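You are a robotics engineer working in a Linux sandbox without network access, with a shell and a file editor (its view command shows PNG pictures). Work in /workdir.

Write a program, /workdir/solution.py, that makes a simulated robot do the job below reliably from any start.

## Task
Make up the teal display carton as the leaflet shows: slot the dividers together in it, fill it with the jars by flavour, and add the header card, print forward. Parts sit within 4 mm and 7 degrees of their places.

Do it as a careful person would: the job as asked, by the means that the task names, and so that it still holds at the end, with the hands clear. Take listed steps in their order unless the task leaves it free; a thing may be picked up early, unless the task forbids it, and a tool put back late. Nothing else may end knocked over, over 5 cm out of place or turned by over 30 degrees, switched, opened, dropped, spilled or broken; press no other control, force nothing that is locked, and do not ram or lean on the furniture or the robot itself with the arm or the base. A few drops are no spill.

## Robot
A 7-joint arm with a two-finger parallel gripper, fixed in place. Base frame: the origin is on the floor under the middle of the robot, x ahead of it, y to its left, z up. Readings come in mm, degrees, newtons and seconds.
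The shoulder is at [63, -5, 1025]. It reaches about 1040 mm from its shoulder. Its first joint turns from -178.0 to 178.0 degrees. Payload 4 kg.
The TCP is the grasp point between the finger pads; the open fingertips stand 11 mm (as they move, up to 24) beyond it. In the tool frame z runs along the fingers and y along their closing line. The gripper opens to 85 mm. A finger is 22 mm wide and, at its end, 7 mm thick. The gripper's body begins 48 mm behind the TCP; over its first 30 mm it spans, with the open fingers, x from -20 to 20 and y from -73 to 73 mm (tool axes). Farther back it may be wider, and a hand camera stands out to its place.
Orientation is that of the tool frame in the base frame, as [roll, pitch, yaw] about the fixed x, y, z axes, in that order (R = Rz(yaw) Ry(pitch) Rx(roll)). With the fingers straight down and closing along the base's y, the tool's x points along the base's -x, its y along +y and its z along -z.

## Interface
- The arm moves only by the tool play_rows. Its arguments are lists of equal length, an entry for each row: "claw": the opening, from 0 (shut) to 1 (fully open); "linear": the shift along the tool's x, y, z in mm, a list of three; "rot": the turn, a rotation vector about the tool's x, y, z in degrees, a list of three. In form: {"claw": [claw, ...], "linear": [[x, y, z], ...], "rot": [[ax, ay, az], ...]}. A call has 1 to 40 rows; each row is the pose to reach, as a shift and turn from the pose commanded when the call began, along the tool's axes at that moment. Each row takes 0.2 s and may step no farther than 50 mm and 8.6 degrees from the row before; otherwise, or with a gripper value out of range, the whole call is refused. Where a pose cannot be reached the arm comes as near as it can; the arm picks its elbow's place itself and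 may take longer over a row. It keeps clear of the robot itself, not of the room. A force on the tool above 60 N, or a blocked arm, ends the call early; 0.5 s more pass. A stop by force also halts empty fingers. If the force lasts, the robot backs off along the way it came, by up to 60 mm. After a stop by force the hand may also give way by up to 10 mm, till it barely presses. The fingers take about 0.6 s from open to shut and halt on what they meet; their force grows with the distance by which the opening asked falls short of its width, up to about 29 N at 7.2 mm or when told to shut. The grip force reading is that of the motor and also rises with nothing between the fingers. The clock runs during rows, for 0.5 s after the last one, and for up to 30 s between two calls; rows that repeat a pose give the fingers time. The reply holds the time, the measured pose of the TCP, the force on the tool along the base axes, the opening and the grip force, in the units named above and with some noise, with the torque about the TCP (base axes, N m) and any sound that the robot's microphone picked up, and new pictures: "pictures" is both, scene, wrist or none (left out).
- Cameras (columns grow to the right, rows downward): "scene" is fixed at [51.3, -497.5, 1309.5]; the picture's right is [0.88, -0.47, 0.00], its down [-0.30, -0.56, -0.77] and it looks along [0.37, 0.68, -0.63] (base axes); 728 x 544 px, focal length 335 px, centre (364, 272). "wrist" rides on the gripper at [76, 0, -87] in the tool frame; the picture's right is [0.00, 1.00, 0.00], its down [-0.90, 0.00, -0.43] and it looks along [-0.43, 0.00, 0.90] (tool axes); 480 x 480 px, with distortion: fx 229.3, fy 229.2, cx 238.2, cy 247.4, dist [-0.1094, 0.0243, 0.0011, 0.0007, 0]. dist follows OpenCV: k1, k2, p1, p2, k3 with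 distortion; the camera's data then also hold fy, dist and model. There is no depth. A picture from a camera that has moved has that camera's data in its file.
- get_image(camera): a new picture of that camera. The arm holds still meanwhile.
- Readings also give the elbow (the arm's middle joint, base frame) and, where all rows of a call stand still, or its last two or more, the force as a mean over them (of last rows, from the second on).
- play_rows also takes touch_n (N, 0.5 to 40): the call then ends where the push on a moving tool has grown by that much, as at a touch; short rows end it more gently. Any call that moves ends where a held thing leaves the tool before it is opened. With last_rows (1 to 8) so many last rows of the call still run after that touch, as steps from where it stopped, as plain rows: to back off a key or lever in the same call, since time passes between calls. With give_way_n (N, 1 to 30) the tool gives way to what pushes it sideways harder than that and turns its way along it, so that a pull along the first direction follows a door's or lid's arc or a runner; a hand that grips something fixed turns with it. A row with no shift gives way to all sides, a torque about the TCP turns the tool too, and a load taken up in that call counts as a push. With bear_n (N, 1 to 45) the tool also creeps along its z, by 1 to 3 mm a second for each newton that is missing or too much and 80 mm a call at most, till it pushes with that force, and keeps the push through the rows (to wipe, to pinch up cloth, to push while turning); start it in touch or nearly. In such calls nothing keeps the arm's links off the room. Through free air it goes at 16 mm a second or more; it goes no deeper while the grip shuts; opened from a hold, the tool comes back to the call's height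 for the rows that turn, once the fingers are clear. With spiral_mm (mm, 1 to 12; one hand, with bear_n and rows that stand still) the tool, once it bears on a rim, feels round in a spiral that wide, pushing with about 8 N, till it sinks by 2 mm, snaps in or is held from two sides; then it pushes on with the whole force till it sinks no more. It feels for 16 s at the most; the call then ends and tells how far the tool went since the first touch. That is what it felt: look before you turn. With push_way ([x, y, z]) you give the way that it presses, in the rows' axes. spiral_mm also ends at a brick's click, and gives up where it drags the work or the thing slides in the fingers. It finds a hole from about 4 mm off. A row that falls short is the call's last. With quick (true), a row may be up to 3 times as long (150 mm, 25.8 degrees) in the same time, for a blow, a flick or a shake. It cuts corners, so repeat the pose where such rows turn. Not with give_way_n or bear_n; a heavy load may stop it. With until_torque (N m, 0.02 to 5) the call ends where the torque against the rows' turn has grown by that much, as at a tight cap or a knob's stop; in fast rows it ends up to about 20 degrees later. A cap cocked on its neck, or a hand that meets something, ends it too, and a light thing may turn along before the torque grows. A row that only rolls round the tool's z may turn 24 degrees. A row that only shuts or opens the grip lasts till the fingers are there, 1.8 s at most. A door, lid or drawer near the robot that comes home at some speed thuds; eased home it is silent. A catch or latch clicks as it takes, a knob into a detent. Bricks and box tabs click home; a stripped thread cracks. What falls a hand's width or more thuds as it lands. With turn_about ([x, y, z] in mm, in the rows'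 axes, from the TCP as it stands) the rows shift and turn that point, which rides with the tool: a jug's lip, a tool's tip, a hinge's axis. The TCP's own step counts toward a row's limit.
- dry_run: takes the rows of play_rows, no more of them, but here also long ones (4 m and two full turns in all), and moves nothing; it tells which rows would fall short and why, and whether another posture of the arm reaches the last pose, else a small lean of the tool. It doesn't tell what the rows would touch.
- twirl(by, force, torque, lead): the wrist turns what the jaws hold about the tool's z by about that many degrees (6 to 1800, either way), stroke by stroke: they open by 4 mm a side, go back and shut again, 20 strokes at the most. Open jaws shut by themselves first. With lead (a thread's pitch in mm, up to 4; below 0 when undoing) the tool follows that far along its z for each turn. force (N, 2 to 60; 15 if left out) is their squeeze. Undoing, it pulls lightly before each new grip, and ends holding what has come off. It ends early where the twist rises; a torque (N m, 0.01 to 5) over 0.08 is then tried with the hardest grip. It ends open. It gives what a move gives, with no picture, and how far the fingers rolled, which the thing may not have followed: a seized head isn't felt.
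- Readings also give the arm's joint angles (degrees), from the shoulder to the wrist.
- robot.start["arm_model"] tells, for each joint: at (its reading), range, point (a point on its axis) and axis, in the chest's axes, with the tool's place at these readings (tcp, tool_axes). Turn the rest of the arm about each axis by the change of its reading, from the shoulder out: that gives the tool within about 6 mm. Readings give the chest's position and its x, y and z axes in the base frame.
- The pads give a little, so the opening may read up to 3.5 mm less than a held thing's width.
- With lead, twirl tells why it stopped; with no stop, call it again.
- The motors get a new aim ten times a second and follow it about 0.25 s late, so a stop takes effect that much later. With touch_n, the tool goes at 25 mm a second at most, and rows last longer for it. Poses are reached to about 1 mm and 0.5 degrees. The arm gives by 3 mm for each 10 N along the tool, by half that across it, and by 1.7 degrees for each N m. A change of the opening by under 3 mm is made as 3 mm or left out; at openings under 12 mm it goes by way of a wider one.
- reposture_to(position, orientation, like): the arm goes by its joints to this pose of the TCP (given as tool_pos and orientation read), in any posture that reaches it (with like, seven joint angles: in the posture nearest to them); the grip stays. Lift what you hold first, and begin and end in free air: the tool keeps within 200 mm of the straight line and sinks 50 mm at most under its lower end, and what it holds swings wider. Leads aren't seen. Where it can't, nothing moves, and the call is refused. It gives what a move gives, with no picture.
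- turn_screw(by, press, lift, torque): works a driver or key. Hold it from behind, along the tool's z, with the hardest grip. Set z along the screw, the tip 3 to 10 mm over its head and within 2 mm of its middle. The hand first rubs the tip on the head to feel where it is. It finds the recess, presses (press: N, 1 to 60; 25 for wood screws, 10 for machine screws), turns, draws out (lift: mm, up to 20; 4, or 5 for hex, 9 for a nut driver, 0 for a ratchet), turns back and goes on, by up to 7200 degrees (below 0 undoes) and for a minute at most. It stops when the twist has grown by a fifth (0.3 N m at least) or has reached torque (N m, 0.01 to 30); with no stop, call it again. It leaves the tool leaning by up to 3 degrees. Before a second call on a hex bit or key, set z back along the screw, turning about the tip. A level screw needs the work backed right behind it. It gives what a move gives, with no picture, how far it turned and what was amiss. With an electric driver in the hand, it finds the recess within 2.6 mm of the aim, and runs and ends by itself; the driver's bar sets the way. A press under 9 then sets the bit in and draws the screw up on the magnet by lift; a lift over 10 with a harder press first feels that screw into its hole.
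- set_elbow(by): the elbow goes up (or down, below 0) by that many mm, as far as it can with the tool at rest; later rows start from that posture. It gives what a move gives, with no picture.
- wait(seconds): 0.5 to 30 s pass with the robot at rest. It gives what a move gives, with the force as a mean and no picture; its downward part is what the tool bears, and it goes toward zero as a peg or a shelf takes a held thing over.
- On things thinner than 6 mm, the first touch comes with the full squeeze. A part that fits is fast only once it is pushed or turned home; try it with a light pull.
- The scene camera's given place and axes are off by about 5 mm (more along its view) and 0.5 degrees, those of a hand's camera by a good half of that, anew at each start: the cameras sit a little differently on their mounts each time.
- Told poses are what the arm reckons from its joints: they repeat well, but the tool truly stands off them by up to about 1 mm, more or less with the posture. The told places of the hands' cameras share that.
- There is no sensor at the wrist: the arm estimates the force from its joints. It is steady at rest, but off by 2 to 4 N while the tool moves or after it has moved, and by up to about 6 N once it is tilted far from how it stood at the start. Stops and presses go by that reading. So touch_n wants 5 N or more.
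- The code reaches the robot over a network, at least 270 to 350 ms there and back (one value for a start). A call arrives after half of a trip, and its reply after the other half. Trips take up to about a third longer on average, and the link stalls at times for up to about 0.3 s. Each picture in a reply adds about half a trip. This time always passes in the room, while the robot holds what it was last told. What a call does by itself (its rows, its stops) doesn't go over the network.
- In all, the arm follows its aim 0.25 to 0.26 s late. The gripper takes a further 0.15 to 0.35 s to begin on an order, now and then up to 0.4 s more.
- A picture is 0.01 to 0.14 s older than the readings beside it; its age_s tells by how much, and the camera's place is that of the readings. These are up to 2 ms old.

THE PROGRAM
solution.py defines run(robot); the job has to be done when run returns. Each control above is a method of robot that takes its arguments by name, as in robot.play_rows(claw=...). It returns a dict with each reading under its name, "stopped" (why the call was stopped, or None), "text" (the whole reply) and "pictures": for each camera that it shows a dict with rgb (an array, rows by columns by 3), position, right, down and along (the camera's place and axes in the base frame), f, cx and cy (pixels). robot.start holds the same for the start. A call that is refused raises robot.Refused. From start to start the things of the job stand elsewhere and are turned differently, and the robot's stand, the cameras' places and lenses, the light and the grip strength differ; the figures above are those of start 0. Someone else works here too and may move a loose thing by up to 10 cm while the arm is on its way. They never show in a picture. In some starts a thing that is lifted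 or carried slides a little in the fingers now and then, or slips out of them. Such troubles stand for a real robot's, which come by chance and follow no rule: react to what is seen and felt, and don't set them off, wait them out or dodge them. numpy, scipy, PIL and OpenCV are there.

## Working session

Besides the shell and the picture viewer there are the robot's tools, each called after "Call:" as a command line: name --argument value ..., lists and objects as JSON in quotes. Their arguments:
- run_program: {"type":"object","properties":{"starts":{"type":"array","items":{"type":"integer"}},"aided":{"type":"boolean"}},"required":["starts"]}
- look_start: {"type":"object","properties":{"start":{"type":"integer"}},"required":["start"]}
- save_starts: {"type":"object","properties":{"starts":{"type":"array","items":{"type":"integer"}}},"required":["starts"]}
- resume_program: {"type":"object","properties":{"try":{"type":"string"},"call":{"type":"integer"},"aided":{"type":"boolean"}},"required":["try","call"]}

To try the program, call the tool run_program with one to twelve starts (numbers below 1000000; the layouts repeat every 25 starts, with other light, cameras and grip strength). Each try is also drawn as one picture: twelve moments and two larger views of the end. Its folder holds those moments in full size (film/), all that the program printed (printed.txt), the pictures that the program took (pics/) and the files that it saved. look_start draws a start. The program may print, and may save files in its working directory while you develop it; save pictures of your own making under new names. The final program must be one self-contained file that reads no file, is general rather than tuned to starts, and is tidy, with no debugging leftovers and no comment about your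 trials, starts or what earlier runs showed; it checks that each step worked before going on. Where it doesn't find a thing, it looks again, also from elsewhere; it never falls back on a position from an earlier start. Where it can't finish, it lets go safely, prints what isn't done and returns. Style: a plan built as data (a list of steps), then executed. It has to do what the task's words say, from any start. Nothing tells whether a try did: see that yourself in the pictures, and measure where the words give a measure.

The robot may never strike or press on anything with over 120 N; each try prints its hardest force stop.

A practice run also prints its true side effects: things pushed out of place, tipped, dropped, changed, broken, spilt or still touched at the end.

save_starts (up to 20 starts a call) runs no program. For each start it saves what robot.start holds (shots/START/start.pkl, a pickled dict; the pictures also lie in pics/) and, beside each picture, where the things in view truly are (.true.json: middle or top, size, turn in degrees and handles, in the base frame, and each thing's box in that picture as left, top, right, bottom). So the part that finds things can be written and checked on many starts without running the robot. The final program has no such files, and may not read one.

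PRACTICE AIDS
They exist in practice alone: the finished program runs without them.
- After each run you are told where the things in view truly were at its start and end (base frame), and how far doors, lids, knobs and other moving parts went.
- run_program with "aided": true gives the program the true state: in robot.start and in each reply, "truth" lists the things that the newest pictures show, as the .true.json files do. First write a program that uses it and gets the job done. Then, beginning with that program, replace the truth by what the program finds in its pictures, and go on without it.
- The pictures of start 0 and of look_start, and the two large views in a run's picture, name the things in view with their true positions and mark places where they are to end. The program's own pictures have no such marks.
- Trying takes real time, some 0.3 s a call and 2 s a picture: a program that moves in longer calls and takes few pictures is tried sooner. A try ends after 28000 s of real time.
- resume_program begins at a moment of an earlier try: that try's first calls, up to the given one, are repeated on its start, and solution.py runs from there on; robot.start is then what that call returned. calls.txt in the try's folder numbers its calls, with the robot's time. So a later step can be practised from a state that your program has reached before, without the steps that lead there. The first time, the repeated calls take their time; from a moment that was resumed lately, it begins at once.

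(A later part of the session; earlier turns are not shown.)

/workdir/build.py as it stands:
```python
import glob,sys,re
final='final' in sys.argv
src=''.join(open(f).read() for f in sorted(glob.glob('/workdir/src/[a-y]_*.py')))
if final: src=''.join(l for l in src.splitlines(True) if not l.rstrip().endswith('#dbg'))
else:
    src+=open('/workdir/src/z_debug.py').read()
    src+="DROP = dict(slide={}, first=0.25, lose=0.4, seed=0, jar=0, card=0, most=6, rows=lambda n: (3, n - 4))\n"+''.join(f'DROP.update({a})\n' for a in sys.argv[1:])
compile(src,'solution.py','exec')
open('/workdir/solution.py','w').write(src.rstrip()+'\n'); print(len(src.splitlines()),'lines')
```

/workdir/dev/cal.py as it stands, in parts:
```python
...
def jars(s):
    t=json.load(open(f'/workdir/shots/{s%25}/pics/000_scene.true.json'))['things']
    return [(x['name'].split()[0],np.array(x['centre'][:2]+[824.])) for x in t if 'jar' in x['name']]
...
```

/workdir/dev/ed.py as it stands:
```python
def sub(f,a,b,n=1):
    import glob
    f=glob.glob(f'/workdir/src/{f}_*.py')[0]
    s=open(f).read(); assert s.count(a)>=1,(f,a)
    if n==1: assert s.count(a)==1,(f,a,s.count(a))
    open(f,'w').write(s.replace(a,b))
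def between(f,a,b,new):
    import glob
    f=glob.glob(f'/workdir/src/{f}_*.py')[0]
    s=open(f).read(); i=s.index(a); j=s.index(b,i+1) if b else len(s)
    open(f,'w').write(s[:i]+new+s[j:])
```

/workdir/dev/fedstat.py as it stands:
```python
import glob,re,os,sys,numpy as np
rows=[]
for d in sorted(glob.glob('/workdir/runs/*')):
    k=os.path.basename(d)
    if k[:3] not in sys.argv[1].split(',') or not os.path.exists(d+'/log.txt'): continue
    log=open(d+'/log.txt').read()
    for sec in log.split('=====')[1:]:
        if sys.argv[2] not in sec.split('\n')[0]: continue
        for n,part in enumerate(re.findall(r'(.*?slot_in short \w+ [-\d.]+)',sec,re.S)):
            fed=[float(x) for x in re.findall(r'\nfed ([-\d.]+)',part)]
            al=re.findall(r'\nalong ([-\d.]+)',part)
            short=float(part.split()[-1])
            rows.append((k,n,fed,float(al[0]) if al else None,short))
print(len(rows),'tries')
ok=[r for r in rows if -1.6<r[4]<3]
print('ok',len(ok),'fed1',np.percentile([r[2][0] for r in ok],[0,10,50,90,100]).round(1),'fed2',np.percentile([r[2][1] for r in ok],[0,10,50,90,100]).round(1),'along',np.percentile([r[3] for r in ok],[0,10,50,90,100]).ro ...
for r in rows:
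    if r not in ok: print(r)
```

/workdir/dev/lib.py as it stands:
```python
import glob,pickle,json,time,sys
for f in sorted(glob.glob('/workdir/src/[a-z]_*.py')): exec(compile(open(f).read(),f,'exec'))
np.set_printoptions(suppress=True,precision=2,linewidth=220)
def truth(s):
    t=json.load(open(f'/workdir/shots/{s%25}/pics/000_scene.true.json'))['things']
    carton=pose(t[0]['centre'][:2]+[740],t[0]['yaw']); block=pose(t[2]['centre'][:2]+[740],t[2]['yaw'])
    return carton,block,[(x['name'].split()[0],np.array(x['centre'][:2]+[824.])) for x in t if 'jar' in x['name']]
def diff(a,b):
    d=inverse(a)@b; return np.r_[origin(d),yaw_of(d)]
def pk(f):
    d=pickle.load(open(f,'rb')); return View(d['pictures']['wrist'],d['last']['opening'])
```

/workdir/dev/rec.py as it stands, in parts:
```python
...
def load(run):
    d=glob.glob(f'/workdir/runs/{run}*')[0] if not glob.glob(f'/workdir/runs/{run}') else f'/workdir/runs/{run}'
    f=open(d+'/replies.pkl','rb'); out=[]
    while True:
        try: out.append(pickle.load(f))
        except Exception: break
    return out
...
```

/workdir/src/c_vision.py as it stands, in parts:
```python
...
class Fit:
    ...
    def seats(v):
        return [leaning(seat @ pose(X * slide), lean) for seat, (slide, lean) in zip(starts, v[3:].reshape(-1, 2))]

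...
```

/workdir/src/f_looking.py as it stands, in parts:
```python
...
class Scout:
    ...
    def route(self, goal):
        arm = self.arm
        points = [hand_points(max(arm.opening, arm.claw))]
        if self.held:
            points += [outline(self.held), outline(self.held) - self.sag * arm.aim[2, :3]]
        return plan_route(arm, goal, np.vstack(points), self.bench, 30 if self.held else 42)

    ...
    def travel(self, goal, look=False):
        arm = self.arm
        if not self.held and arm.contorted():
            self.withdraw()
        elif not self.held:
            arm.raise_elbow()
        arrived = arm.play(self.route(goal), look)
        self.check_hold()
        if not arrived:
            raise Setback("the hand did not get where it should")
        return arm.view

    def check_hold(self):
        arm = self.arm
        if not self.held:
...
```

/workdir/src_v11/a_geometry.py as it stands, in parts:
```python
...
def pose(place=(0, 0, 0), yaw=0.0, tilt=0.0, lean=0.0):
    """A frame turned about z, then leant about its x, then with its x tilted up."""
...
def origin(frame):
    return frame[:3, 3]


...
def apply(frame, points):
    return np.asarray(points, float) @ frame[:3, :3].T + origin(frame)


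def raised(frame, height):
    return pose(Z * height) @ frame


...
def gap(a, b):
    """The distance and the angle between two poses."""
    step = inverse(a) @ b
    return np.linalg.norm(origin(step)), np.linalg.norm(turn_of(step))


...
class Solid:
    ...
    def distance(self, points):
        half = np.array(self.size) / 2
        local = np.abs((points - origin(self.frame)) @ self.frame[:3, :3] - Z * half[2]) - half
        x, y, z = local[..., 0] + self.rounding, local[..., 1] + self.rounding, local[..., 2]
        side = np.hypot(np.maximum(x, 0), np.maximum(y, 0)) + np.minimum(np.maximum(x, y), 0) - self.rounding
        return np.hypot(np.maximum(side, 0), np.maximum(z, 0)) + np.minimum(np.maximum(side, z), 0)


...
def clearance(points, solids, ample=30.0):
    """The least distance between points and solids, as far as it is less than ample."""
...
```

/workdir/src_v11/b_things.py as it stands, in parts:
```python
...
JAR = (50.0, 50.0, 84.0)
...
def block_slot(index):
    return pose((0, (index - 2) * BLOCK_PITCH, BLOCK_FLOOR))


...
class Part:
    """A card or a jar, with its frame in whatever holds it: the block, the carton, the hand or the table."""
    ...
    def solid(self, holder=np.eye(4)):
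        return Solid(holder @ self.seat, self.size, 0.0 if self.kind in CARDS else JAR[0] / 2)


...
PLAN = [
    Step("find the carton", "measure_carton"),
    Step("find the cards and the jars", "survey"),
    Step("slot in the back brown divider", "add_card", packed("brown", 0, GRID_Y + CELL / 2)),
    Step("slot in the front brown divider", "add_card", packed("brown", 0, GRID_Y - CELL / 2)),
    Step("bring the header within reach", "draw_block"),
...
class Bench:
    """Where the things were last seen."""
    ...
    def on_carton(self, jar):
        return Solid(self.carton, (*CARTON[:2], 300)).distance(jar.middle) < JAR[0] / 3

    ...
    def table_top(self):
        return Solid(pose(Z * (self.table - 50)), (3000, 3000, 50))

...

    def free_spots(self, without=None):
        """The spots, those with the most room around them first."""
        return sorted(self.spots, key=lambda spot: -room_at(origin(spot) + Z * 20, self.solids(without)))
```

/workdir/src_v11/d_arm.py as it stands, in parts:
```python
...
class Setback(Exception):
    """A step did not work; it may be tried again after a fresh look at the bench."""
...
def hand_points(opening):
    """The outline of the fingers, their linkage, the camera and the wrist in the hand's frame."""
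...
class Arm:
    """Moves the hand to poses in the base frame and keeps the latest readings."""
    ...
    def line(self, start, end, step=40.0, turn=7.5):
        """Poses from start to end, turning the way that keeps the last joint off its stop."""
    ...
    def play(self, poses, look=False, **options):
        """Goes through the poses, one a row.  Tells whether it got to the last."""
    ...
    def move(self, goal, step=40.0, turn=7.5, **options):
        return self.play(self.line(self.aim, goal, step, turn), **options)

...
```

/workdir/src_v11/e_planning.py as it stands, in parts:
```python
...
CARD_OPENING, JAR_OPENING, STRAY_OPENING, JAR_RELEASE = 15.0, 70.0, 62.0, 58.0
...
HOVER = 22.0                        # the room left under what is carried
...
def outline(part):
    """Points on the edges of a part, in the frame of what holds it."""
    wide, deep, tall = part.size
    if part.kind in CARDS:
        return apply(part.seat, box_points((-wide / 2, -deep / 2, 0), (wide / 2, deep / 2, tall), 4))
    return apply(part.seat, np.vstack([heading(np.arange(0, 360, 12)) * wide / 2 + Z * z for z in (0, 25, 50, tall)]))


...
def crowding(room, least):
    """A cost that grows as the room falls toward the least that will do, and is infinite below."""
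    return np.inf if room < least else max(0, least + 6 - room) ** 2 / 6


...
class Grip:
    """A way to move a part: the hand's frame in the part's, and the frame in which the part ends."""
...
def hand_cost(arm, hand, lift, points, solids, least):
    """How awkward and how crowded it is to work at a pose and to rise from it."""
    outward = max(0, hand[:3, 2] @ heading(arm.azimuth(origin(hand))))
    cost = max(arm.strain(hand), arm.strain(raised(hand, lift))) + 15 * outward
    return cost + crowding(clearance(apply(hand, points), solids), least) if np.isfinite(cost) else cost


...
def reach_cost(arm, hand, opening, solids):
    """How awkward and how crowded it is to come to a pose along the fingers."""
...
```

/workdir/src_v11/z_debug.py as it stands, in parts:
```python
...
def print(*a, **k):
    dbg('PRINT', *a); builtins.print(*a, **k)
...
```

```bash
cd /workdir && grep -h "rescue\|sight_stray\|PRINT\|note_strays\|left the tool" runs/059_start746/log.txt | cut -c1-220; sed -n 132,160p src/e_planning.py; python3 dev/rec.py 059_start746 3 0.8 139 140 2>&1 | tail -1; grep -n "#13[6-9]\|#14[01]" runs/059_start746/log.txt | cut -c1-120
```

```text
  #131 play_ 19 P t582 [547.4 -7.5 949.9] F [1.8 0.9 0.5] op 25.50 q [22 24 26 98 -5 50 -30] stopped in row 8: the held thing left the tool; the commanded pose is  
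PRINT Could not put the lemon jar in the middle row: the lemon jar has slipped out of the fingers
note_strays lemon 0.61 <613.8 30.4 765.3|-169.7 87.4 0.0>
sight_stray 0.84 <611.5 28.5 766.3|-170.2 94.1 0.0>
rescue 13.37 <7.6 1.6 60.1|-168.0 75.0 0.0> <630.1 30.1 772.6|8.9 -19.1 12.0> <633.0 176.8 739.1|108.0 -0.0 0.0> <629.1 183.5 799.1|-60.0 75.0 0.0>
PRINT Could not put the lemon jar in the middle row: the fingers met something on their way to the lemon jar
note_strays lemon 0.67 <613.5 30.2 765.5|-169.0 87.7 -0.0>
sight_stray 0.84 <611.5 28.4 765.9|-170.4 94.4 0.0>
rescue 14.90 <7.7 -0.0 39.9|-180.0 105.0 0.0> <610.1 28.1 773.8|9.6 10.6 0.0> <593.5 191.2 764.1|160.0 90.0 0.0> <631.0 177.5 771.8|-20.0 15.0 0.0>
sight_stray 0.73 <635.2 177.0 764.6|161.2 90.7 0.0>
rescue 14.59 <7.7 -0.0 39.9|-180.0 105.0 0.0> <633.3 177.6 772.4|-18.8 14.3 0.0> <593.5 191.2 764.1|160.0 90.0 0.0> <631.0 177.5 771.8|-20.0 15.0 0.0>
sight_stray 0.73 <633.0 177.6 764.7|160.4 90.1 0.0>
rescue 14.61 <7.7 -0.0 39.9|-180.0 105.0 0.0> <631.0 178.3 772.5|-19.6 14.9 0.0> <593.5 191.2 764.1|160.0 90.0 0.0> <631.0 177.5 771.8|-20.0 15.0 0.0>
sight_stray 0.73 <632.9 178.0 764.9|160.2 90.3 0.0>
rescue 14.61 <7.7 -0.0 39.9|-180.0 105.0 0.0> <630.9 178.7 772.7|-19.8 14.7 -0.0> <593.5 191.2 764.1|160.0 90.0 0.0> <631.0 177.5 771.8|-20.0 15.0 0.0>
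sight_stray 0.73 <633.2 176.8 764.8|160.3 90.5 0.0>
rescue 14.60 <7.7 -0.0 39.9|-180.0 105.0 0.0> <631.3 177.5 772.5|-19.7 14.5 0.0> <593.5 191.2 764.1|160.0 90.0 0.0> <631.0 177.5 771.8|-20.0 15.0 0.0>
  #200 play_ 5  t863 [630.7 177.3 876.8] F [1.3 -0.4 0.5] op 0.00 q [30 40 12 83 2 46 -42] stopped in row 5: the held thing left the tool; the commanded pose is  
PRINT Could not put the lemon jar in the middle row: the lemon jar has slipped out of the fingers
note_strays lemon 0.55 <652.1 176.3 766.2|160.5 85.8 0.0>
sight_stray 0.73 <649.7 173.9 764.5|163.2 91.3 0.0>
rescue 14.56 <7.7 -0.0 39.9|-180.0 105.0 0.0> <647.9 174.5 772.2|-16.8 13.7 0.0> <593.5 191.2 764.1|160.0 90.0 0.0> <631.0 177.5 771.8|-20.0 15.0 0.0>
sight_stray 0.74 <631.1 175.3 765.0|161.0 91.2 0.0>
rescue 14.58 <7.7 -0.0 39.9|-180.0 105.0 0.0> <629.3 176.0 772.8|-19.0 13.8 0.0> <593.5 191.2 764.1|160.0 90.0 0.0> <631.0 177.5 771.8|-20.0 15.0 0.0>
sight_stray 0.73 <633.3 177.6 764.9|160.6 91.2 0.0>
rescue 14.58 <7.7 -0.0 39.9|-180.0 105.0 0.0> <631.5 178.3 772.7|-19.4 13.8 0.0> <593.5 191.2 764.1|160.0 90.0 0.0> <631.0 177.5 771.8|-20.0 15.0 0.0>
sight_stray 0.73 <633.9 177.2 765.5|160.5 91.1 -0.0>
rescue 14.58 <7.7 -0.0 39.9|-180.0 105.0 0.0> <632.1 177.9 773.3|-19.5 13.9 -0.0> <593.5 191.2 764.1|160.0 90.0 0.0> <631.0 177.5 771.8|-20.0 15.0 0.0>
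  #247 play_ 5  t1046 [630.8 178.2 872.5] F [1 -1 1.2] op 22.80 q [14 42 -14 82 26 49 -60] stopped in row 4: the held thing left the tool; the commanded pose is  
PRINT Could not put the lemon jar in the middle row: the lemon jar has slipped out of the fingers
note_strays lemon 0.56 <642.3 183.5 770.4|164.4 86.5 0.0>
sight_stray 0.74 <642.3 182.8 765.1|166.5 91.0 0.0>
rescue 14.43 <8.0 -0.0 42.0|180.0 90.0 0.0> <642.5 182.8 773.1|-13.5 -1.0 0.0> <593.5 162.4 764.1|-160.0 90.0 0.0> <633.0 176.8 772.1|20.0 -0.0 0.0>
sight_stray 0.77 <632.7 177.6 764.6|-159.7 89.6 -0.0>
rescue 11.87 <7.7 -0.0 60.1|180.0 75.0 0.0> <649.6 183.9 772.5|20.3 -14.6 0.0> <633.0 176.8 739.1|120.0 -0.0 0.0> <629.1 183.5 799.1|-60.0 75.0 0.0>
PRINT The display is made up.
def rescue_grip(arm, bench, jar, least):
    """The best way to take up a stray jar and stand it on a free spot, or else to lay it there for another grip."""
    table, solids, points = bench.table_top(), bench.solids(jar), hand_points(STRAY_OPENING)
    spots, grips = bench.free_spots(jar)[:3], []
    for height, yaw, tilt in itertools.product((26, 42, 58, 72), range(0, 360, 12), range(-150, 151, 15)):
        grip = pose(Z * height, yaw, tilt) @ pose(Z * 8)
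        hand = jar.seat @ grip
        level, shallow = hand[2, 2] > 0.6 and abs(hand[2, 1]) < 0.22, jar.solid().distance(apply(hand, Z * 22)) > -5
        if level and shallow and clearance(apply(hand, points), [table, jar.solid()]) > 4:
            cost = hand_cost(arm, hand, JAR[2], points, solids, least) + 3 * abs(hand[2, 1]) + abs(height - 45) / 15
            grips.append(Grip(cost + 4 * (1 - hand[2, 2]), grip, pose(yaw=-yaw)))
    best = Grip(np.inf)
    for grip in sorted(grips):
        side = -np.sign(angles(grip.seat @ grip.hand)[1])
        lying = pose(Z * JAR[0] / 2, tilt=90 * side) @ pose(-Z * JAR[2] / 2)
        for (effort, attitude), spot, yaw in itertools.product(((0, pose()), (14, lying)), spots, range(0, 360, 20)):
            seat = spot @ pose(yaw=yaw) @ attitude @ grip.seat
            hand = seat @ grip.hand
            cost = grip.cost + effort + 4 * (1 - hand[2, 2])
            if cost < best.cost and hand[2, 2] > 0.2 and clearance(apply(hand, points), [table]) > 12:
                cost += hand_cost(arm, hand, JAR[2] + HOVER, points, solids, 4)
                best = min(best, Grip(cost + crowding(clearance(outline(Part(jar.kind, seat)), solids), 4), grip.hand, seat))
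    return best


def reach_cost(arm, hand, opening, solids):
    """How awkward and how crowded it is to come to a pose along the fingers."""
    if hand[2, 2] < 0.55:
        return np.inf
485:  #136 play_ 10 P t595 [344.3 -147.4 1088.7] F [1.6 0.8 0.4] op 0.00 q [-18 -2 11 100 -1 78 18]  
489:  #137 play_ 9 P t601 [323.4 -276.6 1089.8] F [2.3 1 1.4] op 0.00 q [-26 -14 26 119 -11 41 31]  
492:  #138 play_ 9 P t605 [246.2 -260 1089.1] F [0.1 0.7 -0.1] op 0.00 q [-31 -4 24 102 -0 76 18]  
496:  #139 play_ 15 P t617 [554.2 -18.6 895.7] F [1.3 0.5 0.9] op 0.00 q [-17 27 -7 105 -19 36 65]  
498:  #140 play_ 13 P t620 [544.5 63.2 896.2] F [0.3 2 0.2] op 0.00 q [41 28 36 110 -10 31 -28]  
502:  #141 play_ 14  t627 [630 30.1 856.4] F [1 0.3 0.7] op 61.60 q [4 63 18 41 -21 99 19]  
```

View /workdir/dev/m.png

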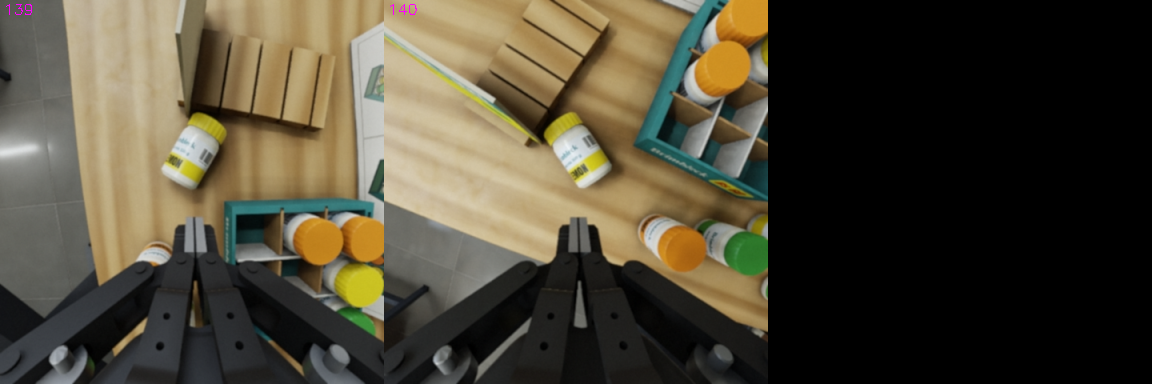

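```bash
cd /workdir/dev && python3 - <<'E'
from ed import *
between('e','def rescue_grip(','def reach_cost(','''def stray_grips(arm, bench, jar, least):
    """The grips by which a stray jar can be taken up, each with the turn about its axis that brings the hand into line."""
    solids, points, grips = bench.solids(), hand_points(STRAY_OPENING), []
    for yaw, tilt in itertools.product(range(0, 360, 12), range(-150, 151, 15)):
        turn = pose(yaw=yaw, tilt=tilt) @ pose(Z * 8)
        _, roll, steepness, _ = jar.seat[2] @ turn
        for height in (26, 42, 58, 72) if steepness > 0.6 and abs(roll) < 0.22 else ():
            hand = jar.seat @ raised(turn, height)
            shallow = jar.solid().distance(apply(hand, Z * 22)) > -5
            if shallow and clearance(apply(hand, points), [bench.table_top(), jar.solid()]) > 4:
                cost = hand_cost(arm, hand, JAR[2], points, solids, least) + abs(height - 45) / 15
                grips.append(Grip(cost + 6 * abs(roll) + 4 * (1 - steepness), raised(turn, height), pose(yaw=-yaw)))
    return sorted(grips)


def stray_placing(arm, bench, jar, grips, seats):
    """The best of the grips for setting a stray jar down in one of the seats."""
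    solids, points, best = bench.solids(), hand_points(STRAY_OPENING), Grip(np.inf)
    for grip, seat in itertools.product(grips, seats):
        placed = replace(jar, seat=seat @ grip.seat)
        hand = placed.seat @ grip.hand
        cost = grip.cost + 4 * (1 - hand[2, 2])
        if cost < best.cost and hand[2, 2] > 0.2 and clearance(apply(hand, points), [bench.table_top()]) > 12:
            cost += hand_cost(arm, hand, JAR[2] + HOVER, points, solids, 4) + crowding(clearance(outline(placed), solids), 4)
            best = min(best, Grip(cost, grip.hand, placed.seat))
    return best


def rescue_grip(arm, bench, jar, least):
    """The best way to stand a stray jar on a free spot, or else to lay it down where that is much easier."""
    bench = replace(bench, strays=[other for other in bench.strays if other is not jar])
    stands = [spot @ pose(yaw=yaw) for spot in bench.free_spots()[:3] for yaw in range(0, 360, 20)]
    grips = stray_grips(arm, bench, jar, least)
    best = stray_placing(arm, bench, jar, grips, stands)
    for stand in stands if best.cost > 18 else ():
        lying = replace(jar, seat=stand @ pose(Z * JAR[0] / 2, tilt=90) @ pose(-Z * JAR[2] / 2))
        laying = stray_placing(arm, bench, jar, grips, [lying.seat, lying.seat @ pose(yaw=180)])
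        if laying.cost + 14 < best.cost:
            standing = stray_placing(arm, bench, lying, stray_grips(arm, bench, lying, 4), stands)
            best = min(best, replace(laying, cost=laying.cost + 6 + standing.cost))
    return best


''')
sub('b','''    def free_spots(self, without=None):''','''    def free_spots(self):''')
sub('b','''Z * 20, self.solids(without)))''','''Z * 20, self.solids()))''')
sub('f','''        arrived = arm.play(self.route(goal), look)
        self.check_hold()
        if not arrived:
            raise Setback("the hand did not get where it should")
        return arm.view
''','''        arrived = arm.play(self.route(goal), look)
        if not arrived and not arm.reply["stopped"] and gap(arm.hand, goal)[0] < 10:
            arrived = arm.move(goal, look=look)
        self.check_hold()
        if not arrived:
            raise Setback("the hand did not get where it should")
        return arm.view
''')
E
cat > r1.py <<'E'
from lib import *
import rec, multiprocessing as mp, warnings
warnings.simplefilter('ignore')
class R:
    def __init__(s,n): s.start=pickle.load(open(f'/workdir/shots/{n}/start.pkl','rb'))
    def get_image(s,camera): return s.start
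def one(k):
    n=k%25; rng=np.random.default_rng(k); arm=Arm(R(n)); carton,block,jars=truth(n)
    b=Bench(carton,block,[Part('header',block_slot(rng.integers(2)))]); b.jars=[Part(f,pose(p-Z*84)) for f,p in jars]; b.spots=[j.seat for j in b.jars]
    steps=[s.part for s in PLAN if s.part]; done=rng.integers(0,9); b.contents=steps[:4+done]
    for g in steps[4:5+done]:
        c=[j for j in b.jars if j.kind==g.kind]; j=c[rng.integers(len(c))]; b.jars.remove(j)
    while True:
        t=rng.random(); p=origin(j.seat)*(1-t)+t*origin(carton)+rng.normal(0,50,3)*(1,1,0)
        jar=Part(j.kind,pose(p+Z*25,rng.uniform(0,360),90)@pose(-Z*42)) if k%5 else Part(j.kind,pose(p+Z*84,0,180))
        if clearance(outline(jar),b.solids())>1 and not b.on_carton(jar): break
    b.strays=[jar]; out=[]; t0=time.time()
    for _ in range(4):
        g=next((g for room in (1,-4,-10) if (g:=rescue_grip(arm,b,jar,room)).hand is not None),None)
        if g is None: out.append('none'); break
        out.append(f'{g.cost:.0f}'); jar.seat=g.seat
        if g.seat[2,2]>0.99: break
    return ('U' if k%5==0 else '')+'>'.join(out),time.time()-t0
with mp.Pool(2) as p: O=p.map(one,range(100),1)
print(' '.join(o for o,t in O)); print(max(t for o,t in O))
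E
timeout 560 python3 r1.py
```

```text
Unone 9 16 11 7 Unone 11 6 5 9 Unone 10 4 5 5 Unone 4 8 22>7 15>7 Unone 13 10 18>4 12 Unone 9 11>5 7 15>7 Unone 12 11 10 14>7 Unone 14>6 5 9 4 Unone 10 9 4 13 Unone 6 12>4 5 14>4 Unone 6 15>4 none 12 Unone 13 5 6 4 Unone 9 9 14 5 Unone 13>4 17 8 6 Unone 15>7 12>4 6 17>7 Unone 6 10 13>5 8 Unone 12 5 12>5 11 Unone 16>5 5 5 7 Unone 9 13>7 13>5 4 Unone 13 13>5 8 5
6.259449243545532
```

```bash
cd /workdir/dev && sed -e 's/^with mp.Pool.*/O=[one(k) for k in (0,5,10)]/' -e 's/    b.strays=\[jar\]; out/    gs=stray_grips(arm,b,jar,1); print(len(gs),[(round(g.cost),_fmt(g.hand)) for g in gs[:3]], _fmt(jar.seat))\n    b.strays=[jar]; out/' r1.py > r2.py && python3 r2.py; grep -n -A12 "^def raised\|^class Solid" ../src/a_geometry.py | head -40
```

```text
74:def raised(frame, height):
75-    return pose(Z * height) @ frame
76-
77-
78-def turn_of(frame):
79-    return Rotation.from_matrix(frame[:3, :3]).as_rotvec(degrees=True)
80-
81-
82-def twist(shift, turn):
83-    frame = pose(shift)
84-    frame[:3, :3] = Rotation.from_rotvec(turn, degrees=True).as_matrix()
85-    return frame
86-
--
95:class Solid:
96-    """A box standing on its frame's origin, with its upright edges rounded."""
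97-    frame: np.ndarray
98-    size: tuple
99-    rounding: float = 0.0
100-
101-    def distance(self, points):
102-        half = np.array(self.size) / 2
103-        local = np.abs((points - origin(self.frame)) @ self.frame[:3, :3] - Z * half[2]) - half
104-        x, y, z = local[..., 0] + self.rounding, local[..., 1] + self.rounding, local[..., 2]
105-        side = np.hypot(np.maximum(x, 0), np.maximum(y, 0)) + np.minimum(np.maximum(x, y), 0) - self.rounding
106-        return np.hypot(np.maximum(side, 0), np.maximum(z, 0)) + np.minimum(np.maximum(side, z), 0)
107-Traceback (most recent call last):
  File "/workdir/dev/r2.py", line 25, in <module>
    O=[one(k) for k in (0,5,10)]
       ~~~^^^
  File "/workdir/dev/r2.py", line 17, in one
    gs=stray_grips(arm,b,jar,1); print(len(gs),[(round(g.cost),_fmt(g.hand)) for g in gs[:3]], _fmt(jar.seat))
                                                               ^^^^
NameError: name '_fmt' is not defined
```

```bash
cd /workdir/dev && sed -i 's/^import rec,/from lib import _fmt\nimport rec,/' r2.py && python3 r2.py
```

```text
180 [(1, '<4.6 3.3 36.3|-144.0 135.0 0.0>'), (1, '<3.8 4.2 36.3|-132.0 135.0 0.0>'), (1, '<2.8 4.9 36.3|-120.0 135.0 0.0>')] <502.3 -117.3 824.0|-0.0 180.0 0.0>
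180 [(1, '<5.5 -1.2 36.3|168.0 135.0 -0.0>'), (1, '<2.8 -4.9 36.3|120.0 135.0 0.0>'), (1, '<5.7 -0.0 36.3|180.0 135.0 0.0>')] <441.2 258.7 824.0|-0.0 180.0 0.0>
180 [(1, '<4.6 3.3 36.3|-144.0 135.0 0.0>'), (1, '<3.8 4.2 36.3|-132.0 135.0 0.0>'), (2, '<4.6 3.3 20.3|-144.0 135.0 0.0>')] <515.3 -120.6 824.0|-0.0 180.0 0.0>
Unone Unone Unone
2.4028615951538086
```

```bash
cd /workdir/dev && python3 - <<'E'
from ed import *
sub('e','[bench.table_top()]) > 12:','[bench.table_top()]) > 9:')
E
timeout 560 python3 r1.py
```

```text
U17>6 9 16 11 7 U15>3 11 6 5 8 U17>5 10 4 5 5 U19>7 4 8 21>5 15>7 U20>7 13 10 18>4 12 U21>9 9 11 7 15>7 U25>12 12 11 10 14>7 U19>6 14>6 5 9 4 U19>7 10 9 4 13 U20>6 6 12>4 5 14>4 U18>5 6 15>4 none 12 U15>3 13 5 5 4 U37>12 9 9 14 5 Unone 13>4 17 8 6 U20>7 15>7 12>4 6 16>8 U25>11 6 10 13>5 8 U18>8 12 5 12>5 10 U19>7 16>5 5 5 7 U20>9 9 12>5 13>5 4 U19>7 13 12 8 4
10.882541179656982
```

```bash
cd /workdir && python3 build.py "jar=0.45,most=4"
```

```text
2362 lines
```

Call:
run_program --starts '[755,756,757,758,759,760]' --aided true

```text
start 755: the program ran to its end; ended at 1161 s after 271 calls; force stops 0; side effects: none; picture: runs/060_start755/film.png
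truly, at the start (base frame, mm): display carton middle [623.0, 327.0, 767.0], turned -44.0 degrees; brown divider strip middle [413.0, 461.0, 771.0], turned -39.0 degrees; white divider strip middle [465.0, 524.0, 771.0], turned -39.0 degrees; brown divider strip middle [439.0, 492.0, 771.0], turned -39.0 degrees; white divider strip middle [491.0, 556.0, 771.0], turned -39.0 degrees; header card middle [516.0, 586.0, 821.0], turned -39.0 degrees; orange trial jar middle [329.0, 604.0, 782.0], turned -29.0 degrees; orange trial jar middle [491.0, 220.0, 782.0], turned 22.0 degrees; orange trial jar middle [774.0, 232.0, 782.0], turned -145.0 degrees; lemon trial jar middle [425.0, 284.0, 782.0], turned 51.0 degrees; lemon trial jar middle [652.0, 159.0, 782.0], turned 45.0 degrees; lemon trial jar middle [840.0, 285.0, 782.0], turned 47.0 degrees; guava trial jar middle [344.0, 338.0, 782.0], turned 149.0 degrees; guava trial jar middle [562.0, 180.0, 782.0], turned 33.0 degrees; guava trial jar middle [626.0, 71.0, 782.0], turned -140.0 degrees; slotted block middle [467.0, 526.0, 751.0], turned -39.0 degrees
truly, at the end (base frame, mm): display carton middle [618.0, 326.0, 767.0], turned -46.0 degrees; brown divider strip middle [636.0, 343.0, 769.0], turned 134.0 degrees; white divider strip middle [595.0, 343.0, 769.0], turned -136.0 degrees; brown divider strip middle [595.0, 303.0, 769.0], turned 134.0 degrees; white divider strip middle [635.0, 302.0, 769.0], turned -136.0 degrees; header card middle [681.0, 385.0, 819.0], turned -46.0 degrees; orange trial jar middle [618.0, 403.0, 786.0], turned -55.0 degrees; orange trial jar middle [577.0, 364.0, 786.0], turned 65.0 degrees; orange trial jar middle [535.0, 324.0, 786.0], turned -106.0 degrees; lemon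 trial jar middle [617.0, 325.0, 786.0], turned 155.0 degrees; lemon trial jar middle [656.0, 361.0, 786.0], turned -3.0 degrees; lemon trial jar middle [575.0, 283.0, 786.0], turned 34.0 degrees; guava trial jar middle [614.0, 242.0, 786.0], turned 84.0 degrees; guava trial jar middle [655.0, 282.0, 786.0], turned 122.0 degrees; guava trial jar middle [697.0, 321.0, 786.0], turned -159.0 degrees; slotted block middle [439.0, 501.0, 751.0], turned -59.0 degrees
Could not put the lemon jar in the front row: the lemon jar has slipped out of the fingers
Could not put the guava jar in the front row: the guava jar has slipped out of the fingers
Could not put the guava jar in the front row: the fallen guava jar is not where it was
The display is made up.

start 756: the program ran to its end; ended at 1784 s after 406 calls; force stops 0; side effects: dm guava0 was dropped, not set down; dm orange2 was dropped, not set down; picture: runs/060_start756/film.png
truly, at the start (base frame, mm): display carton middle [607.0, -184.0, 767.0], turned 56.0 degrees; brown divider strip middle [700.0, 26.0, 771.0], turned -107.0 degrees; white divider strip middle [779.0, 3.0, 771.0], turned -107.0 degrees; brown divider strip middle [740.0, 14.0, 771.0], turned -107.0 degrees; white divider strip middle [818.0, -9.0, 771.0], turned -107.0 degrees; header card middle [856.0, -20.0, 821.0], turned -107.0 degrees; orange trial jar middle [707.0, 184.0, 782.0], turned 41.0 degrees; orange trial jar middle [466.0, -27.0, 782.0], turned -58.0 degrees; orange trial jar middle [422.0, -274.0, 782.0], turned 173.0 degrees; lemon trial jar middle [514.0, 38.0, 782.0], turned -142.0 degrees; lemon trial jar middle [295.0, -220.0, 782.0], turned 66.0 degrees; lemon trial jar middle [504.0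, -349.0, 782.0], turned -147.0 degrees; guava trial jar middle [592.0, 104.0, 782.0], turned 103.0 degrees; guava trial jar middle [437.0, -119.0, 782.0], turned -57.0 degrees; guava trial jar middle [336.0, -153.0, 782.0], turned -35.0 degrees
truly, at the end (base frame, mm): display carton middle [617.0, -199.0, 767.0], turned 54.0 degrees; brown divider strip middle [597.0, -184.0, 769.0], turned -126.0 degrees; white divider strip middle [604.0, -224.0, 769.0], turned 144.0 degrees; brown divider strip middle [643.0, -218.0, 769.0], turned -126.0 degrees; white divider strip middle [636.0, -178.0, 769.0], turned 145.0 degrees; header card middle [547.0, -148.0, 819.0], turned 54.0 degrees; orange trial jar middle [541.0, -214.0, 786.0], turned 15.0 degrees; orange trial jar middle [633.0, -281.0, 786.0], turned -16.0 degrees; orange trial jar middle [589.0, -248.0, 786.0], turned 10.0 degrees; lemon trial jar middle [668.0, -235.0, 786.0], turned -64.0 degrees; lemon trial jar middle [619.0, -201.0, 786.0], turned 36.0 degrees; lemon trial jar middle [573.0, -168.0, 786.0], turned -54.0 degrees; guava trial jar middle [654.0, -154.0, 786.0], turned -103.0 degrees; guava trial jar middle [605.0, -123.0, 786.0], turned -90.0 degrees; guava trial jar middle [700.0, -187.0, 786.0], turned -86.0 degrees; drink mix display leaflet middle [859.0, -259.0, 873.0], turned -138.0 degrees
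Could not slot in the front brown divider: the brown card did not go in
Could not put the lemon jar in the back row: the lemon jar has slipped out of the fingers
Could not put the lemon jar in the back row: the lemon jar is not where it was
Could not put the guava jar in the back row: the guava jar has slipped out of the fingers
Could not put the orange jar in the middle row: the orange jar has slipped out of the fingers
Could not put the orange jar in the middle row: the hand did not get where it should
Could not put the orange jar in the middle row: the orange jar has slipped out of the fingers
Could not put the lemon jar in the middle row: the lemon jar has slipped out of the fingers
Could not put the lemon jar in the middle row: the lemon jar did not go in
Could not put the guava jar in the middle row: the guava jar has slipped out of the fingers
The display is made up.

start 757: the program ran to its end; ended at 1106 s after 255 calls; force stops 0; side effects: dm orange0 was dropped, not set down; dm orange1 was dropped, not set down; dm orange2 was dropped, not set down; picture: runs/060_start757/film.png
truly, at the start (base frame, mm): display carton middle [716.0, -69.0, 767.0], turned 179.0 degrees; brown divider strip middle [619.0, 152.0, 771.0], turned -91.0 degrees; white divider strip middle [701.0, 151.0, 771.0], turned -91.0 degrees; brown divider strip middle [660.0, 152.0, 771.0], turned -91.0 degrees; white divider strip middle [742.0, 151.0, 771.0], turned -91.0 degrees; header card middle [781.0, 150.0, 821.0], turned -91.0 degrees; orange trial jar middle [592.0, 331.0, 782.0], turned 126.0 degrees; orange trial jar middle [505.0, -43.0, 782.0], turned 93.0 degrees; orange trial jar middle [630.0, -210.0, 782.0], turned 15.0 degrees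; lemon trial jar middle [507.0, 45.0, 782.0], turned -23.0 degrees; lemon trial jar middle [527.0, -241.0, 782.0], turned 102.0 degrees; lemon trial jar middle [760.0, -222.0, 782.0], turned 10.0 degrees; guava trial jar middle [549.0, 161.0, 782.0], turned 13.0 degrees; guava trial jar middle [452.0, -116.0, 782.0], turned 105.0 degrees; guava trial jar middle [443.0, -208.0, 782.0], turned 176.0 degrees; slotted block middle [704.0, 151.0, 751.0], turned -91.0 degrees
truly, at the end (base frame, mm): display carton middle [698.0, -63.0, 767.0], turned 180.0 degrees; brown divider strip middle [699.0, -87.0, 769.0], turned 180.0 degrees; white divider strip middle [727.0, -59.0, 769.0], turned 92.0 degrees; brown divider strip middle [698.0, -30.0, 769.0], turned -180.0 degrees; white divider strip middle [670.0, -59.0, 769.0], turned 91.0 degrees; header card middle [698.0, -150.0, 819.0], turned -180.0 degrees; orange trial jar middle [757.0, -61.0, 786.0], turned 51.0 degrees; orange trial jar middle [753.0, 0.0, 786.0], turned 47.0 degrees; orange trial jar middle [756.0, -118.0, 786.0], turned 29.0 degrees; lemon trial jar middle [697.0, -1.0, 786.0], turned -128.0 degrees; lemon trial jar middle [699.0, -116.0, 786.0], turned 145.0 degrees; lemon trial jar middle [699.0, -60.0, 786.0], turned -14.0 degrees; guava trial jar middle [640.0, -116.0, 786.0], turned 9.0 degrees; guava trial jar middle [642.0, -3.0, 786.0], turned 141.0 degrees; guava trial jar middle [642.0, -59.0, 786.0], turned 101.0 degrees; slotted block middle [687.0, 151.0, 751.0], turned -103.0 degrees
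Could not put the orange jar in the back row: the orange jar has slipped out of the fingers
Could not put the orange jar in the middle row: the orange jar has slipped out of the fingers
Could not put the orange jar in the front row: the orange jar has slipped out of the fingers
Could not put the orange jar in the front row: the orange jar has slipped out of the fingers
Could not put the orange jar in the front row: the orange jar is not where it was
Could not put the orange jar in the front row: the orange jar is not where it was
The display is made up.

start 758: the program ran to its end; ended at 1139 s after 271 calls; force stops 0; side effects: none; picture: runs/060_start758/film.png
truly, at the start (base frame, mm): display carton middle [446.0, 536.0, 767.0], turned -33.0 degrees; brown divider strip middle [204.0, 643.0, 771.0], turned -56.0 degrees; white divider strip middle [272.0, 688.0, 771.0], turned -56.0 degrees; brown divider strip middle [238.0, 665.0, 771.0], turned -56.0 degrees; white divider strip middle [306.0, 711.0, 771.0], turned -56.0 degrees; header card middle [339.0, 732.0, 821.0], turned -56.0 degrees; orange trial jar middle [69.0, 676.0, 782.0], turned -24.0 degrees; orange trial jar middle [290.0, 380.0, 782.0], turned 30.0 degrees; orange trial jar middle [565.0, 356.0, 782.0], turned 45.0 degrees; lemon trial jar middle [222.0, 432.0, 782.0], turned 43.0 degrees; lemon trial jar middle [483.0, 311.0, 782.0], turned 13.0 degrees; lemon trial jar middle [621.0, 444.0, 782.0], turned -5.0 degrees; guava trial jar middle [162.0, 562.0, 782.0], turned 25.0 degrees; guava trial jar middle [385.0, 291.0, 782.0], turned 51.0 degrees; guava trial jar middle [440.0, 210.0, 782.0], turned 157.0 degrees
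truly, at the end (base frame, mm): display carton middle [442.0, 534.0, 767.0], turned -33.0 degrees; brown divider strip middle [456.0, 555.0, 769.0], turned 147.0 degrees; white divider strip middle [416.0, 546.0, 769.0], turned -123.0 degrees; brown divider strip middle [425.0, 506.0, 769.0], turned 147.0 degrees; white divider strip middle [464.0, 515.0, 769.0], turned -123.0 degrees; header card middle [490.0, 606.0, 819.0], turned -33.0 degrees; orange trial jar middle [425.0, 610.0, 786.0], turned -57.0 degrees; orange trial jar middle [362.0, 512.0, 786.0], turned -4.0 degrees; orange trial jar middle [392.0, 562.0, 786.0], turned 63.0 degrees; lemon trial jar middle [411.0, 481.0, 786.0], turned 125.0 degrees; lemon trial jar middle [442.0, 532.0, 786.0], turned 148.0 degrees; lemon trial jar middle [473.0, 580.0, 786.0], turned -40.0 degrees; guava trial jar middle [520.0, 549.0, 786.0], turned -50.0 degrees; guava trial jar middle [489.0, 499.0, 786.0], turned 53.0 degrees; guava trial jar middle [459.0, 450.0, 786.0], turned -70.0 degrees; drink mix display leaflet middle [618.0, 718.0, 873.0], turned -49.0 degrees
Could not put the lemon jar in the middle row: the lemon jar has slipped out of the fingers
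Could not put the lemon jar in the middle row: the lemon jar has slipped out of the fingers
Could not put the lemon jar in the middle row: the lemon jar is not where it was
Could not put the lemon jar in the middle row: the lemon jar has slipped out of the fingers
Could not put the orange jar in the front row: the orange jar has slipped out of the fingers
The display is made up.

start 759: the program ran to its end; ended at 1534 s after 261 calls; force stops 0; side effects: none; picture: runs/060_start759/film.png
truly, at the start (base frame, mm): display carton middle [614.0, -152.0, 767.0], turned -138.0 degrees; brown divider strip middle [692.0, 67.0, 771.0], turned -119.0 degrees; white divider strip middle [764.0, 28.0, 771.0], turned -119.0 degrees; brown divider strip middle [728.0, 47.0, 771.0], turned -119.0 degrees; white divider strip middle [800.0, 8.0, 771.0], turned -119.0 degrees; header card middle [834.0, -11.0, 821.0], turned -119.0 degrees; orange trial jar middle [692.0, 183.0, 782.0], turned -4.0 degrees; orange trial jar middle [454.0, -30.0, 782.0], turned 35.0 degrees; orange trial jar middle [493.0, -309.0, 782.0], turned 42.0 degrees; lemon trial jar middle [551.0, -5.0, 782.0], turned -29.0 degrees; lemon trial jar middle [391.0, -238.0, 782.0], turned 145.0 degrees; lemon trial jar middle [661.0, -325.0, 782.0], turned -137.0 degrees; guava trial jar middle [586.0, 70.0, 782.0], turned -36.0 degrees; guava trial jar middle [370.0, -123.0, 782.0], turned 20.0 degrees; guava trial jar middle [314.0, -196.0, 782.0], turned 155.0 degrees
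truly, at the end (base frame, mm): display carton middle [614.0, -152.0, 767.0], turned -138.0 degrees; brown divider strip middle [658.0, 73.0, 754.0], turned -119.0 degrees; white divider strip middle [764.0, 28.0, 771.0], turned -119.0 degrees; brown divider strip middle [728.0, 48.0, 771.0], turned -119.0 degrees; white divider strip middle [800.0, 8.0, 771.0], turned -119.0 degrees; header card middle [833.0, -11.0, 821.0], turned -119.0 degrees; orange trial jar middle [693.0, 183.0, 782.0], turned -4.0 degrees; orange trial jar middle [454.0, -30.0, 782.0], turned 35.0 degrees; orange trial jar middle [493.0, -309.0, 782.0], turned 42.0 degrees; lemon trial jar middle [551.0, -5.0, 782.0], turned -29.0 degrees; lemon trial jar middle [391.0, -238.0, 782.0], turned 145.0 degrees; lemon trial jar middle [661.0, -325.0, 782.0], turned -137.0 degrees; guava trial jar middle [586.0, 71.0, 782.0], turned -37.0 degrees; guava trial jar middle [370.0, -123.0, 782.0], turned 20.0 degrees; guava trial jar middle [314.0, -196.0, 782.0], turned 155.0 degrees; slotted block middle [767.0, 27.0, 751.0], turned -119.0 degrees
Could not slot in the back brown divider: the brown card has slipped out of the fingers
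Could not slot in the back brown divider: the brown card has fallen where it cannot be picked up
Could not slot in the back brown divider: the brown card has fallen where it cannot be picked up
Could not slot in the back brown divider: the fingers did not shut on the brown card
Could not slot in the back brown divider: the brown card has fallen where it cannot be picked up
Could not slot in the back brown divider: the brown card has fallen where it cannot be picked up
Could not slot in the back brown divider: the fingers did not shut on the brown card
Could not slot in the back brown divider: the brown card has fallen where it cannot be picked up
Could not slot in the back brown divider: the fingers did not shut on the brown card
Could not slot in the back brown divider: the fingers did not shut on the brown card
Could not slot in the back brown divider: the brown card has slipped out of the fingers
Could not slot in the back brown divider: the brown card has slipped out of the fingers
Not done: slot in the back brown divider; slot in the front brown divider; bring the header within reach; slot in the left white divider; set the header aside to make room for the hand; slot in the right white divider; put the orange jar in the back row; put the lemon jar in the back row; put the guava jar in the back row; put the orange jar in the middle row; put the lemon jar in the middle row; put the guava jar in the middle row; put the orange jar in the front row; put the lemon jar in the front row; put the guava jar in the front row; check the jars; bring the header's slot within reach; add the header card, print forward; put the carton back; check the display

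start 760: the program ran to its end; ended at 2567 s after 540 calls; force stops 0; side effects: dm guava0 was dropped, not set down; dm guava2 was dropped, not set down; dm guava1 was dropped, not set down; picture: runs/060_start760/film.png
truly, at the start (base frame, mm): display carton middle [604.0, -209.0, 767.0], turned 142.0 degrees; brown divider strip middle [764.0, 81.0, 771.0], turned -160.0 degrees; white divider strip middle [791.0, 3.0, 771.0], turned -160.0 degrees; brown divider strip middle [777.0, 42.0, 771.0], turned -160.0 degrees; white divider strip middle [805.0, -35.0, 771.0], turned -160.0 degrees; header card middle [818.0, -72.0, 821.0], turned -160.0 degrees; orange trial jar middle [619.0, 161.0, 782.0], turned -122.0 degrees; orange trial jar middle [483.0, -50.0, 782.0], turned 53.0 degrees; orange trial jar middle [475.0, -348.0, 782.0], turned 113.0 degrees; lemon trial jar middle [517.0, 14.0, 782.0], turned -42.0 degrees; lemon trial jar middle [403.0, -242.0, 782.0], turned 179.0 degrees; lemon trial jar middle [579.0, -393.0, 782.0], turned 137.0 degrees; guava trial jar middle [575.0, 84.0, 782.0], turned -36.0 degrees; guava trial jar middle [409.0, -114.0, 782.0], turned -52.0 degrees; guava trial jar middle [323.0, -130.0, 782.0], turned 139.0 degrees; slotted block middle [792.0, 1.0, 751.0], turned -160.0 degrees
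truly, at the end (base frame, mm): display carton middle [604.0, -198.0, 767.0], turned 142.0 degrees; brown divider strip middle [588.0, -216.0, 769.0], turned 142.0 degrees; white divider strip middle [628.0, -211.0, 769.0], turned -128.0 degrees; brown divider strip middle [623.0, -171.0, 769.0], turned 142.0 degrees; white divider strip middle [583.0, -176.0, 769.0], turned -128.0 degrees; header card middle [551.0, -265.0, 819.0], turned 142.0 degrees; orange trial jar middle [651.0, -228.0, 786.0], turned -128.0 degrees; orange trial jar middle [685.0, -184.0, 786.0], turned 18.0 degrees; orange trial jar middle [617.0, -272.0, 786.0], turned 131.0 degrees; lemon trial jar middle [606.0, -192.0, 786.0], turned -175.0 degrees; lemon trial jar middle [642.0, -150.0, 786.0], turned -164.0 degrees; lemon trial jar middle [572.0, -239.0, 786.0], turned 154.0 degrees; guava trial jar middle [562.0, -158.0, 786.0], turned 172.0 degrees; guava trial jar middle [596.0, -112.0, 786.0], turned 116.0 degrees; guava trial jar middle [527.0, -204.0, 786.0], turned -37.0 degrees; drink mix display leaflet middle [875.0, -309.0, 873.0], turned -130.0 degrees
Could not slot in the back brown divider: the brown card did not go in
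Could not slot in the back brown divider: the brown card did not go in
Could not slot in the front brown divider: the brown card did not go in
Could not slot in the front brown divider: the brown card did not go in
Could not slot in the front brown divider: the brown card did not go in
Could not slot in the front brown divider: the brown card did not go in
Could not slot in the front brown divider: the brown card did not go in
Could not put the guava jar in the back row: the guava jar has slipped out of the fingers
Could not put the guava jar in the back row: the guava jar has slipped out of the fingers
Could not put the guava jar in the back row: the guava jar has slipped out of the fingers
Could not put the guava jar in the back row: the fingers met something on their way to the guava jar
Could not put the guava jar in the back row: the guava jar has slipped out of the fingers
Could not add the header card, print forward: the header card did not go in
The display is made up.
```

```bash
cd /workdir && grep -h "sight_fallen\|^edge\|^bridge\|PRINT Could\|TRUE brown\|left the tool\|^grasp" runs/060_start759/log.txt | sed 's/Could not slot in the back brown divider//; s/divider strip//' | cut -c1-120 | awk 'NR<34 || NR>66' ; python3 dev/fedstat.py 060,059 brown | tail -16; n=$(grep -B3 -m2 "^sight_fallen" runs/060_start759/log.txt | grep -o "#[0-9]*" | tail -1 | tr -d '#'); python3 dev/rec.py 060_start759 4 1.2 $((n-3))@110,60,370,320 $((n-2))@110,60,370,320 $((n-1))@110,60,370,320 $n@110,60,370,320
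```

```text
      TRUE brown  (692.0, 67.0, 771.0) -119.00 0
      TRUE brown  (728.0, 47.0, 771.0) -119.00 0
grasp brown card 2.90
      TRUE brown  (693.0, 67.0, 804.0) -120.00 0
      TRUE brown  (729.0, 48.0, 771.0) -119.00 0
  #19 play_ 19 P t66 [692.1 67.6 903.5] F [1.3 0.1 1.6] op 0.00 q [3 52 -8 52 6 77 51] stopped in row 4: the held thing 
      TRUE brown  (663.0, 71.0, 755.0) -119.00 124
PRINT : the brown card has slipped out of the fingers
sight_fallen 0.63 <661.8 70.8 756.3|-119.6 -179.8 -55.7>
sight_fallen 0.65 <661.7 70.6 756.2|-119.2 179.8 -56.4>
PRINT : the brown card has fallen where it cannot be picked up
sight_fallen 0.59 <661.8 71.1 757.2|-119.6 -179.8 -55.8>
sight_fallen 0.64 <661.5 70.9 756.3|-119.4 -179.8 -56.1>
PRINT : the brown card has fallen where it cannot be picked up
sight_fallen 0.63 <661.0 70.7 756.0|-118.6 179.3 -56.6>
sight_fallen 0.66 <661.4 70.7 756.2|-118.9 179.6 -56.5>
edges 15.85 [-74.76 -11.71 20.74] <622.4 6.8 768.0|60.7 0.2 -13.5> 48.01
      TRUE brown  (663.0, 71.0, 756.0) -119.00 126
edge grip <-0.4 -0.5 1.0|-0.3 -0.1 -0.2> 44.80
PRINT : the fingers did not shut on the brown card
sight_fallen 0.60 <662.0 71.1 756.9|-119.9 -179.4 -55.1>
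sight_fallen 0.64 <661.5 70.8 756.2|-119.1 179.9 -56.6>
PRINT : the brown card has fallen where it cannot be picked up
sight_fallen 0.38 <879.9 144.9 778.3|-150.6 -166.0 -13.4>
sight_fallen 0.66 <661.4 70.5 756.6|-118.5 178.8 -56.3>
sight_fallen 0.65 <661.8 71.4 756.8|-119.7 -179.6 -56.0>
PRINT : the brown card has fallen where it cannot be picked up
sight_fallen 0.64 <661.4 71.5 756.2|-119.3 -179.8 -56.3>
sight_fallen 0.67 <661.8 70.7 756.8|-118.8 179.2 -56.3>
edges 12.44 [56.07 -16.24 22.14] <683.5 122.7 772.4|60.3 0.5 -23.7> 49.76
edge grip <-0.3 0.2 0.3|0.2 0.1 0.2> 46.10
      TRUE brown  (662.0, 71.0, 755.0) -119.00 124
PRINT : the fingers did not shut on the brown card
46 tries
ok 33 fed1 [-3.1 -1.9 -0.6  0.9  2.4] fed2 [-2.8 -1.6 -0.3  1.4  2.1] along [-1.4 -0.9  0.1  1.3  2. ]
('059_start745', 0, [-0.5], 5.02, 48.9)
('059_start747', 0, [-1.3], 5.82, 48.6)
('059_start747', 0, [-0.7, 5.0], 1.71, 42.9)
('059_start747', 1, [0.3], 5.51, 48.9)
('059_start751', 0, [0.7], 4.52, 49.4)
('060_start756', 0, [0.4, 7.3], -0.67, 46.0)
('060_start760', 0, [-0.1], 5.08, 48.9)
('060_start760', 1, [-0.6, 4.4], -0.2, 44.0)
('060_start760', 0, [-0.8], 5.53, 48.9)
('060_start760', 1, [-0.7], 4.88, 49.1)
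('060_start760', 2, [0.4], 6.26, 48.9)
('060_start760', 3, [-0.2], 5.35, 48.8)
('060_start760', 4, [-0.2], 6.28, 48.9)Traceback (most recent call last):
  File "/workdir/dev/rec.py", line 16, in <module>
    n,*c=a.split('@'); im=list(dec(R[int(n)][2])['pictures'].values())[0]['rgb'][:,:,::-1]
                          ~~~~~~~~~~~~~~~~~~~~~~~~~~~~~~~~~~~~~~~~~~~~^^^
IndexError: list index out of range
```

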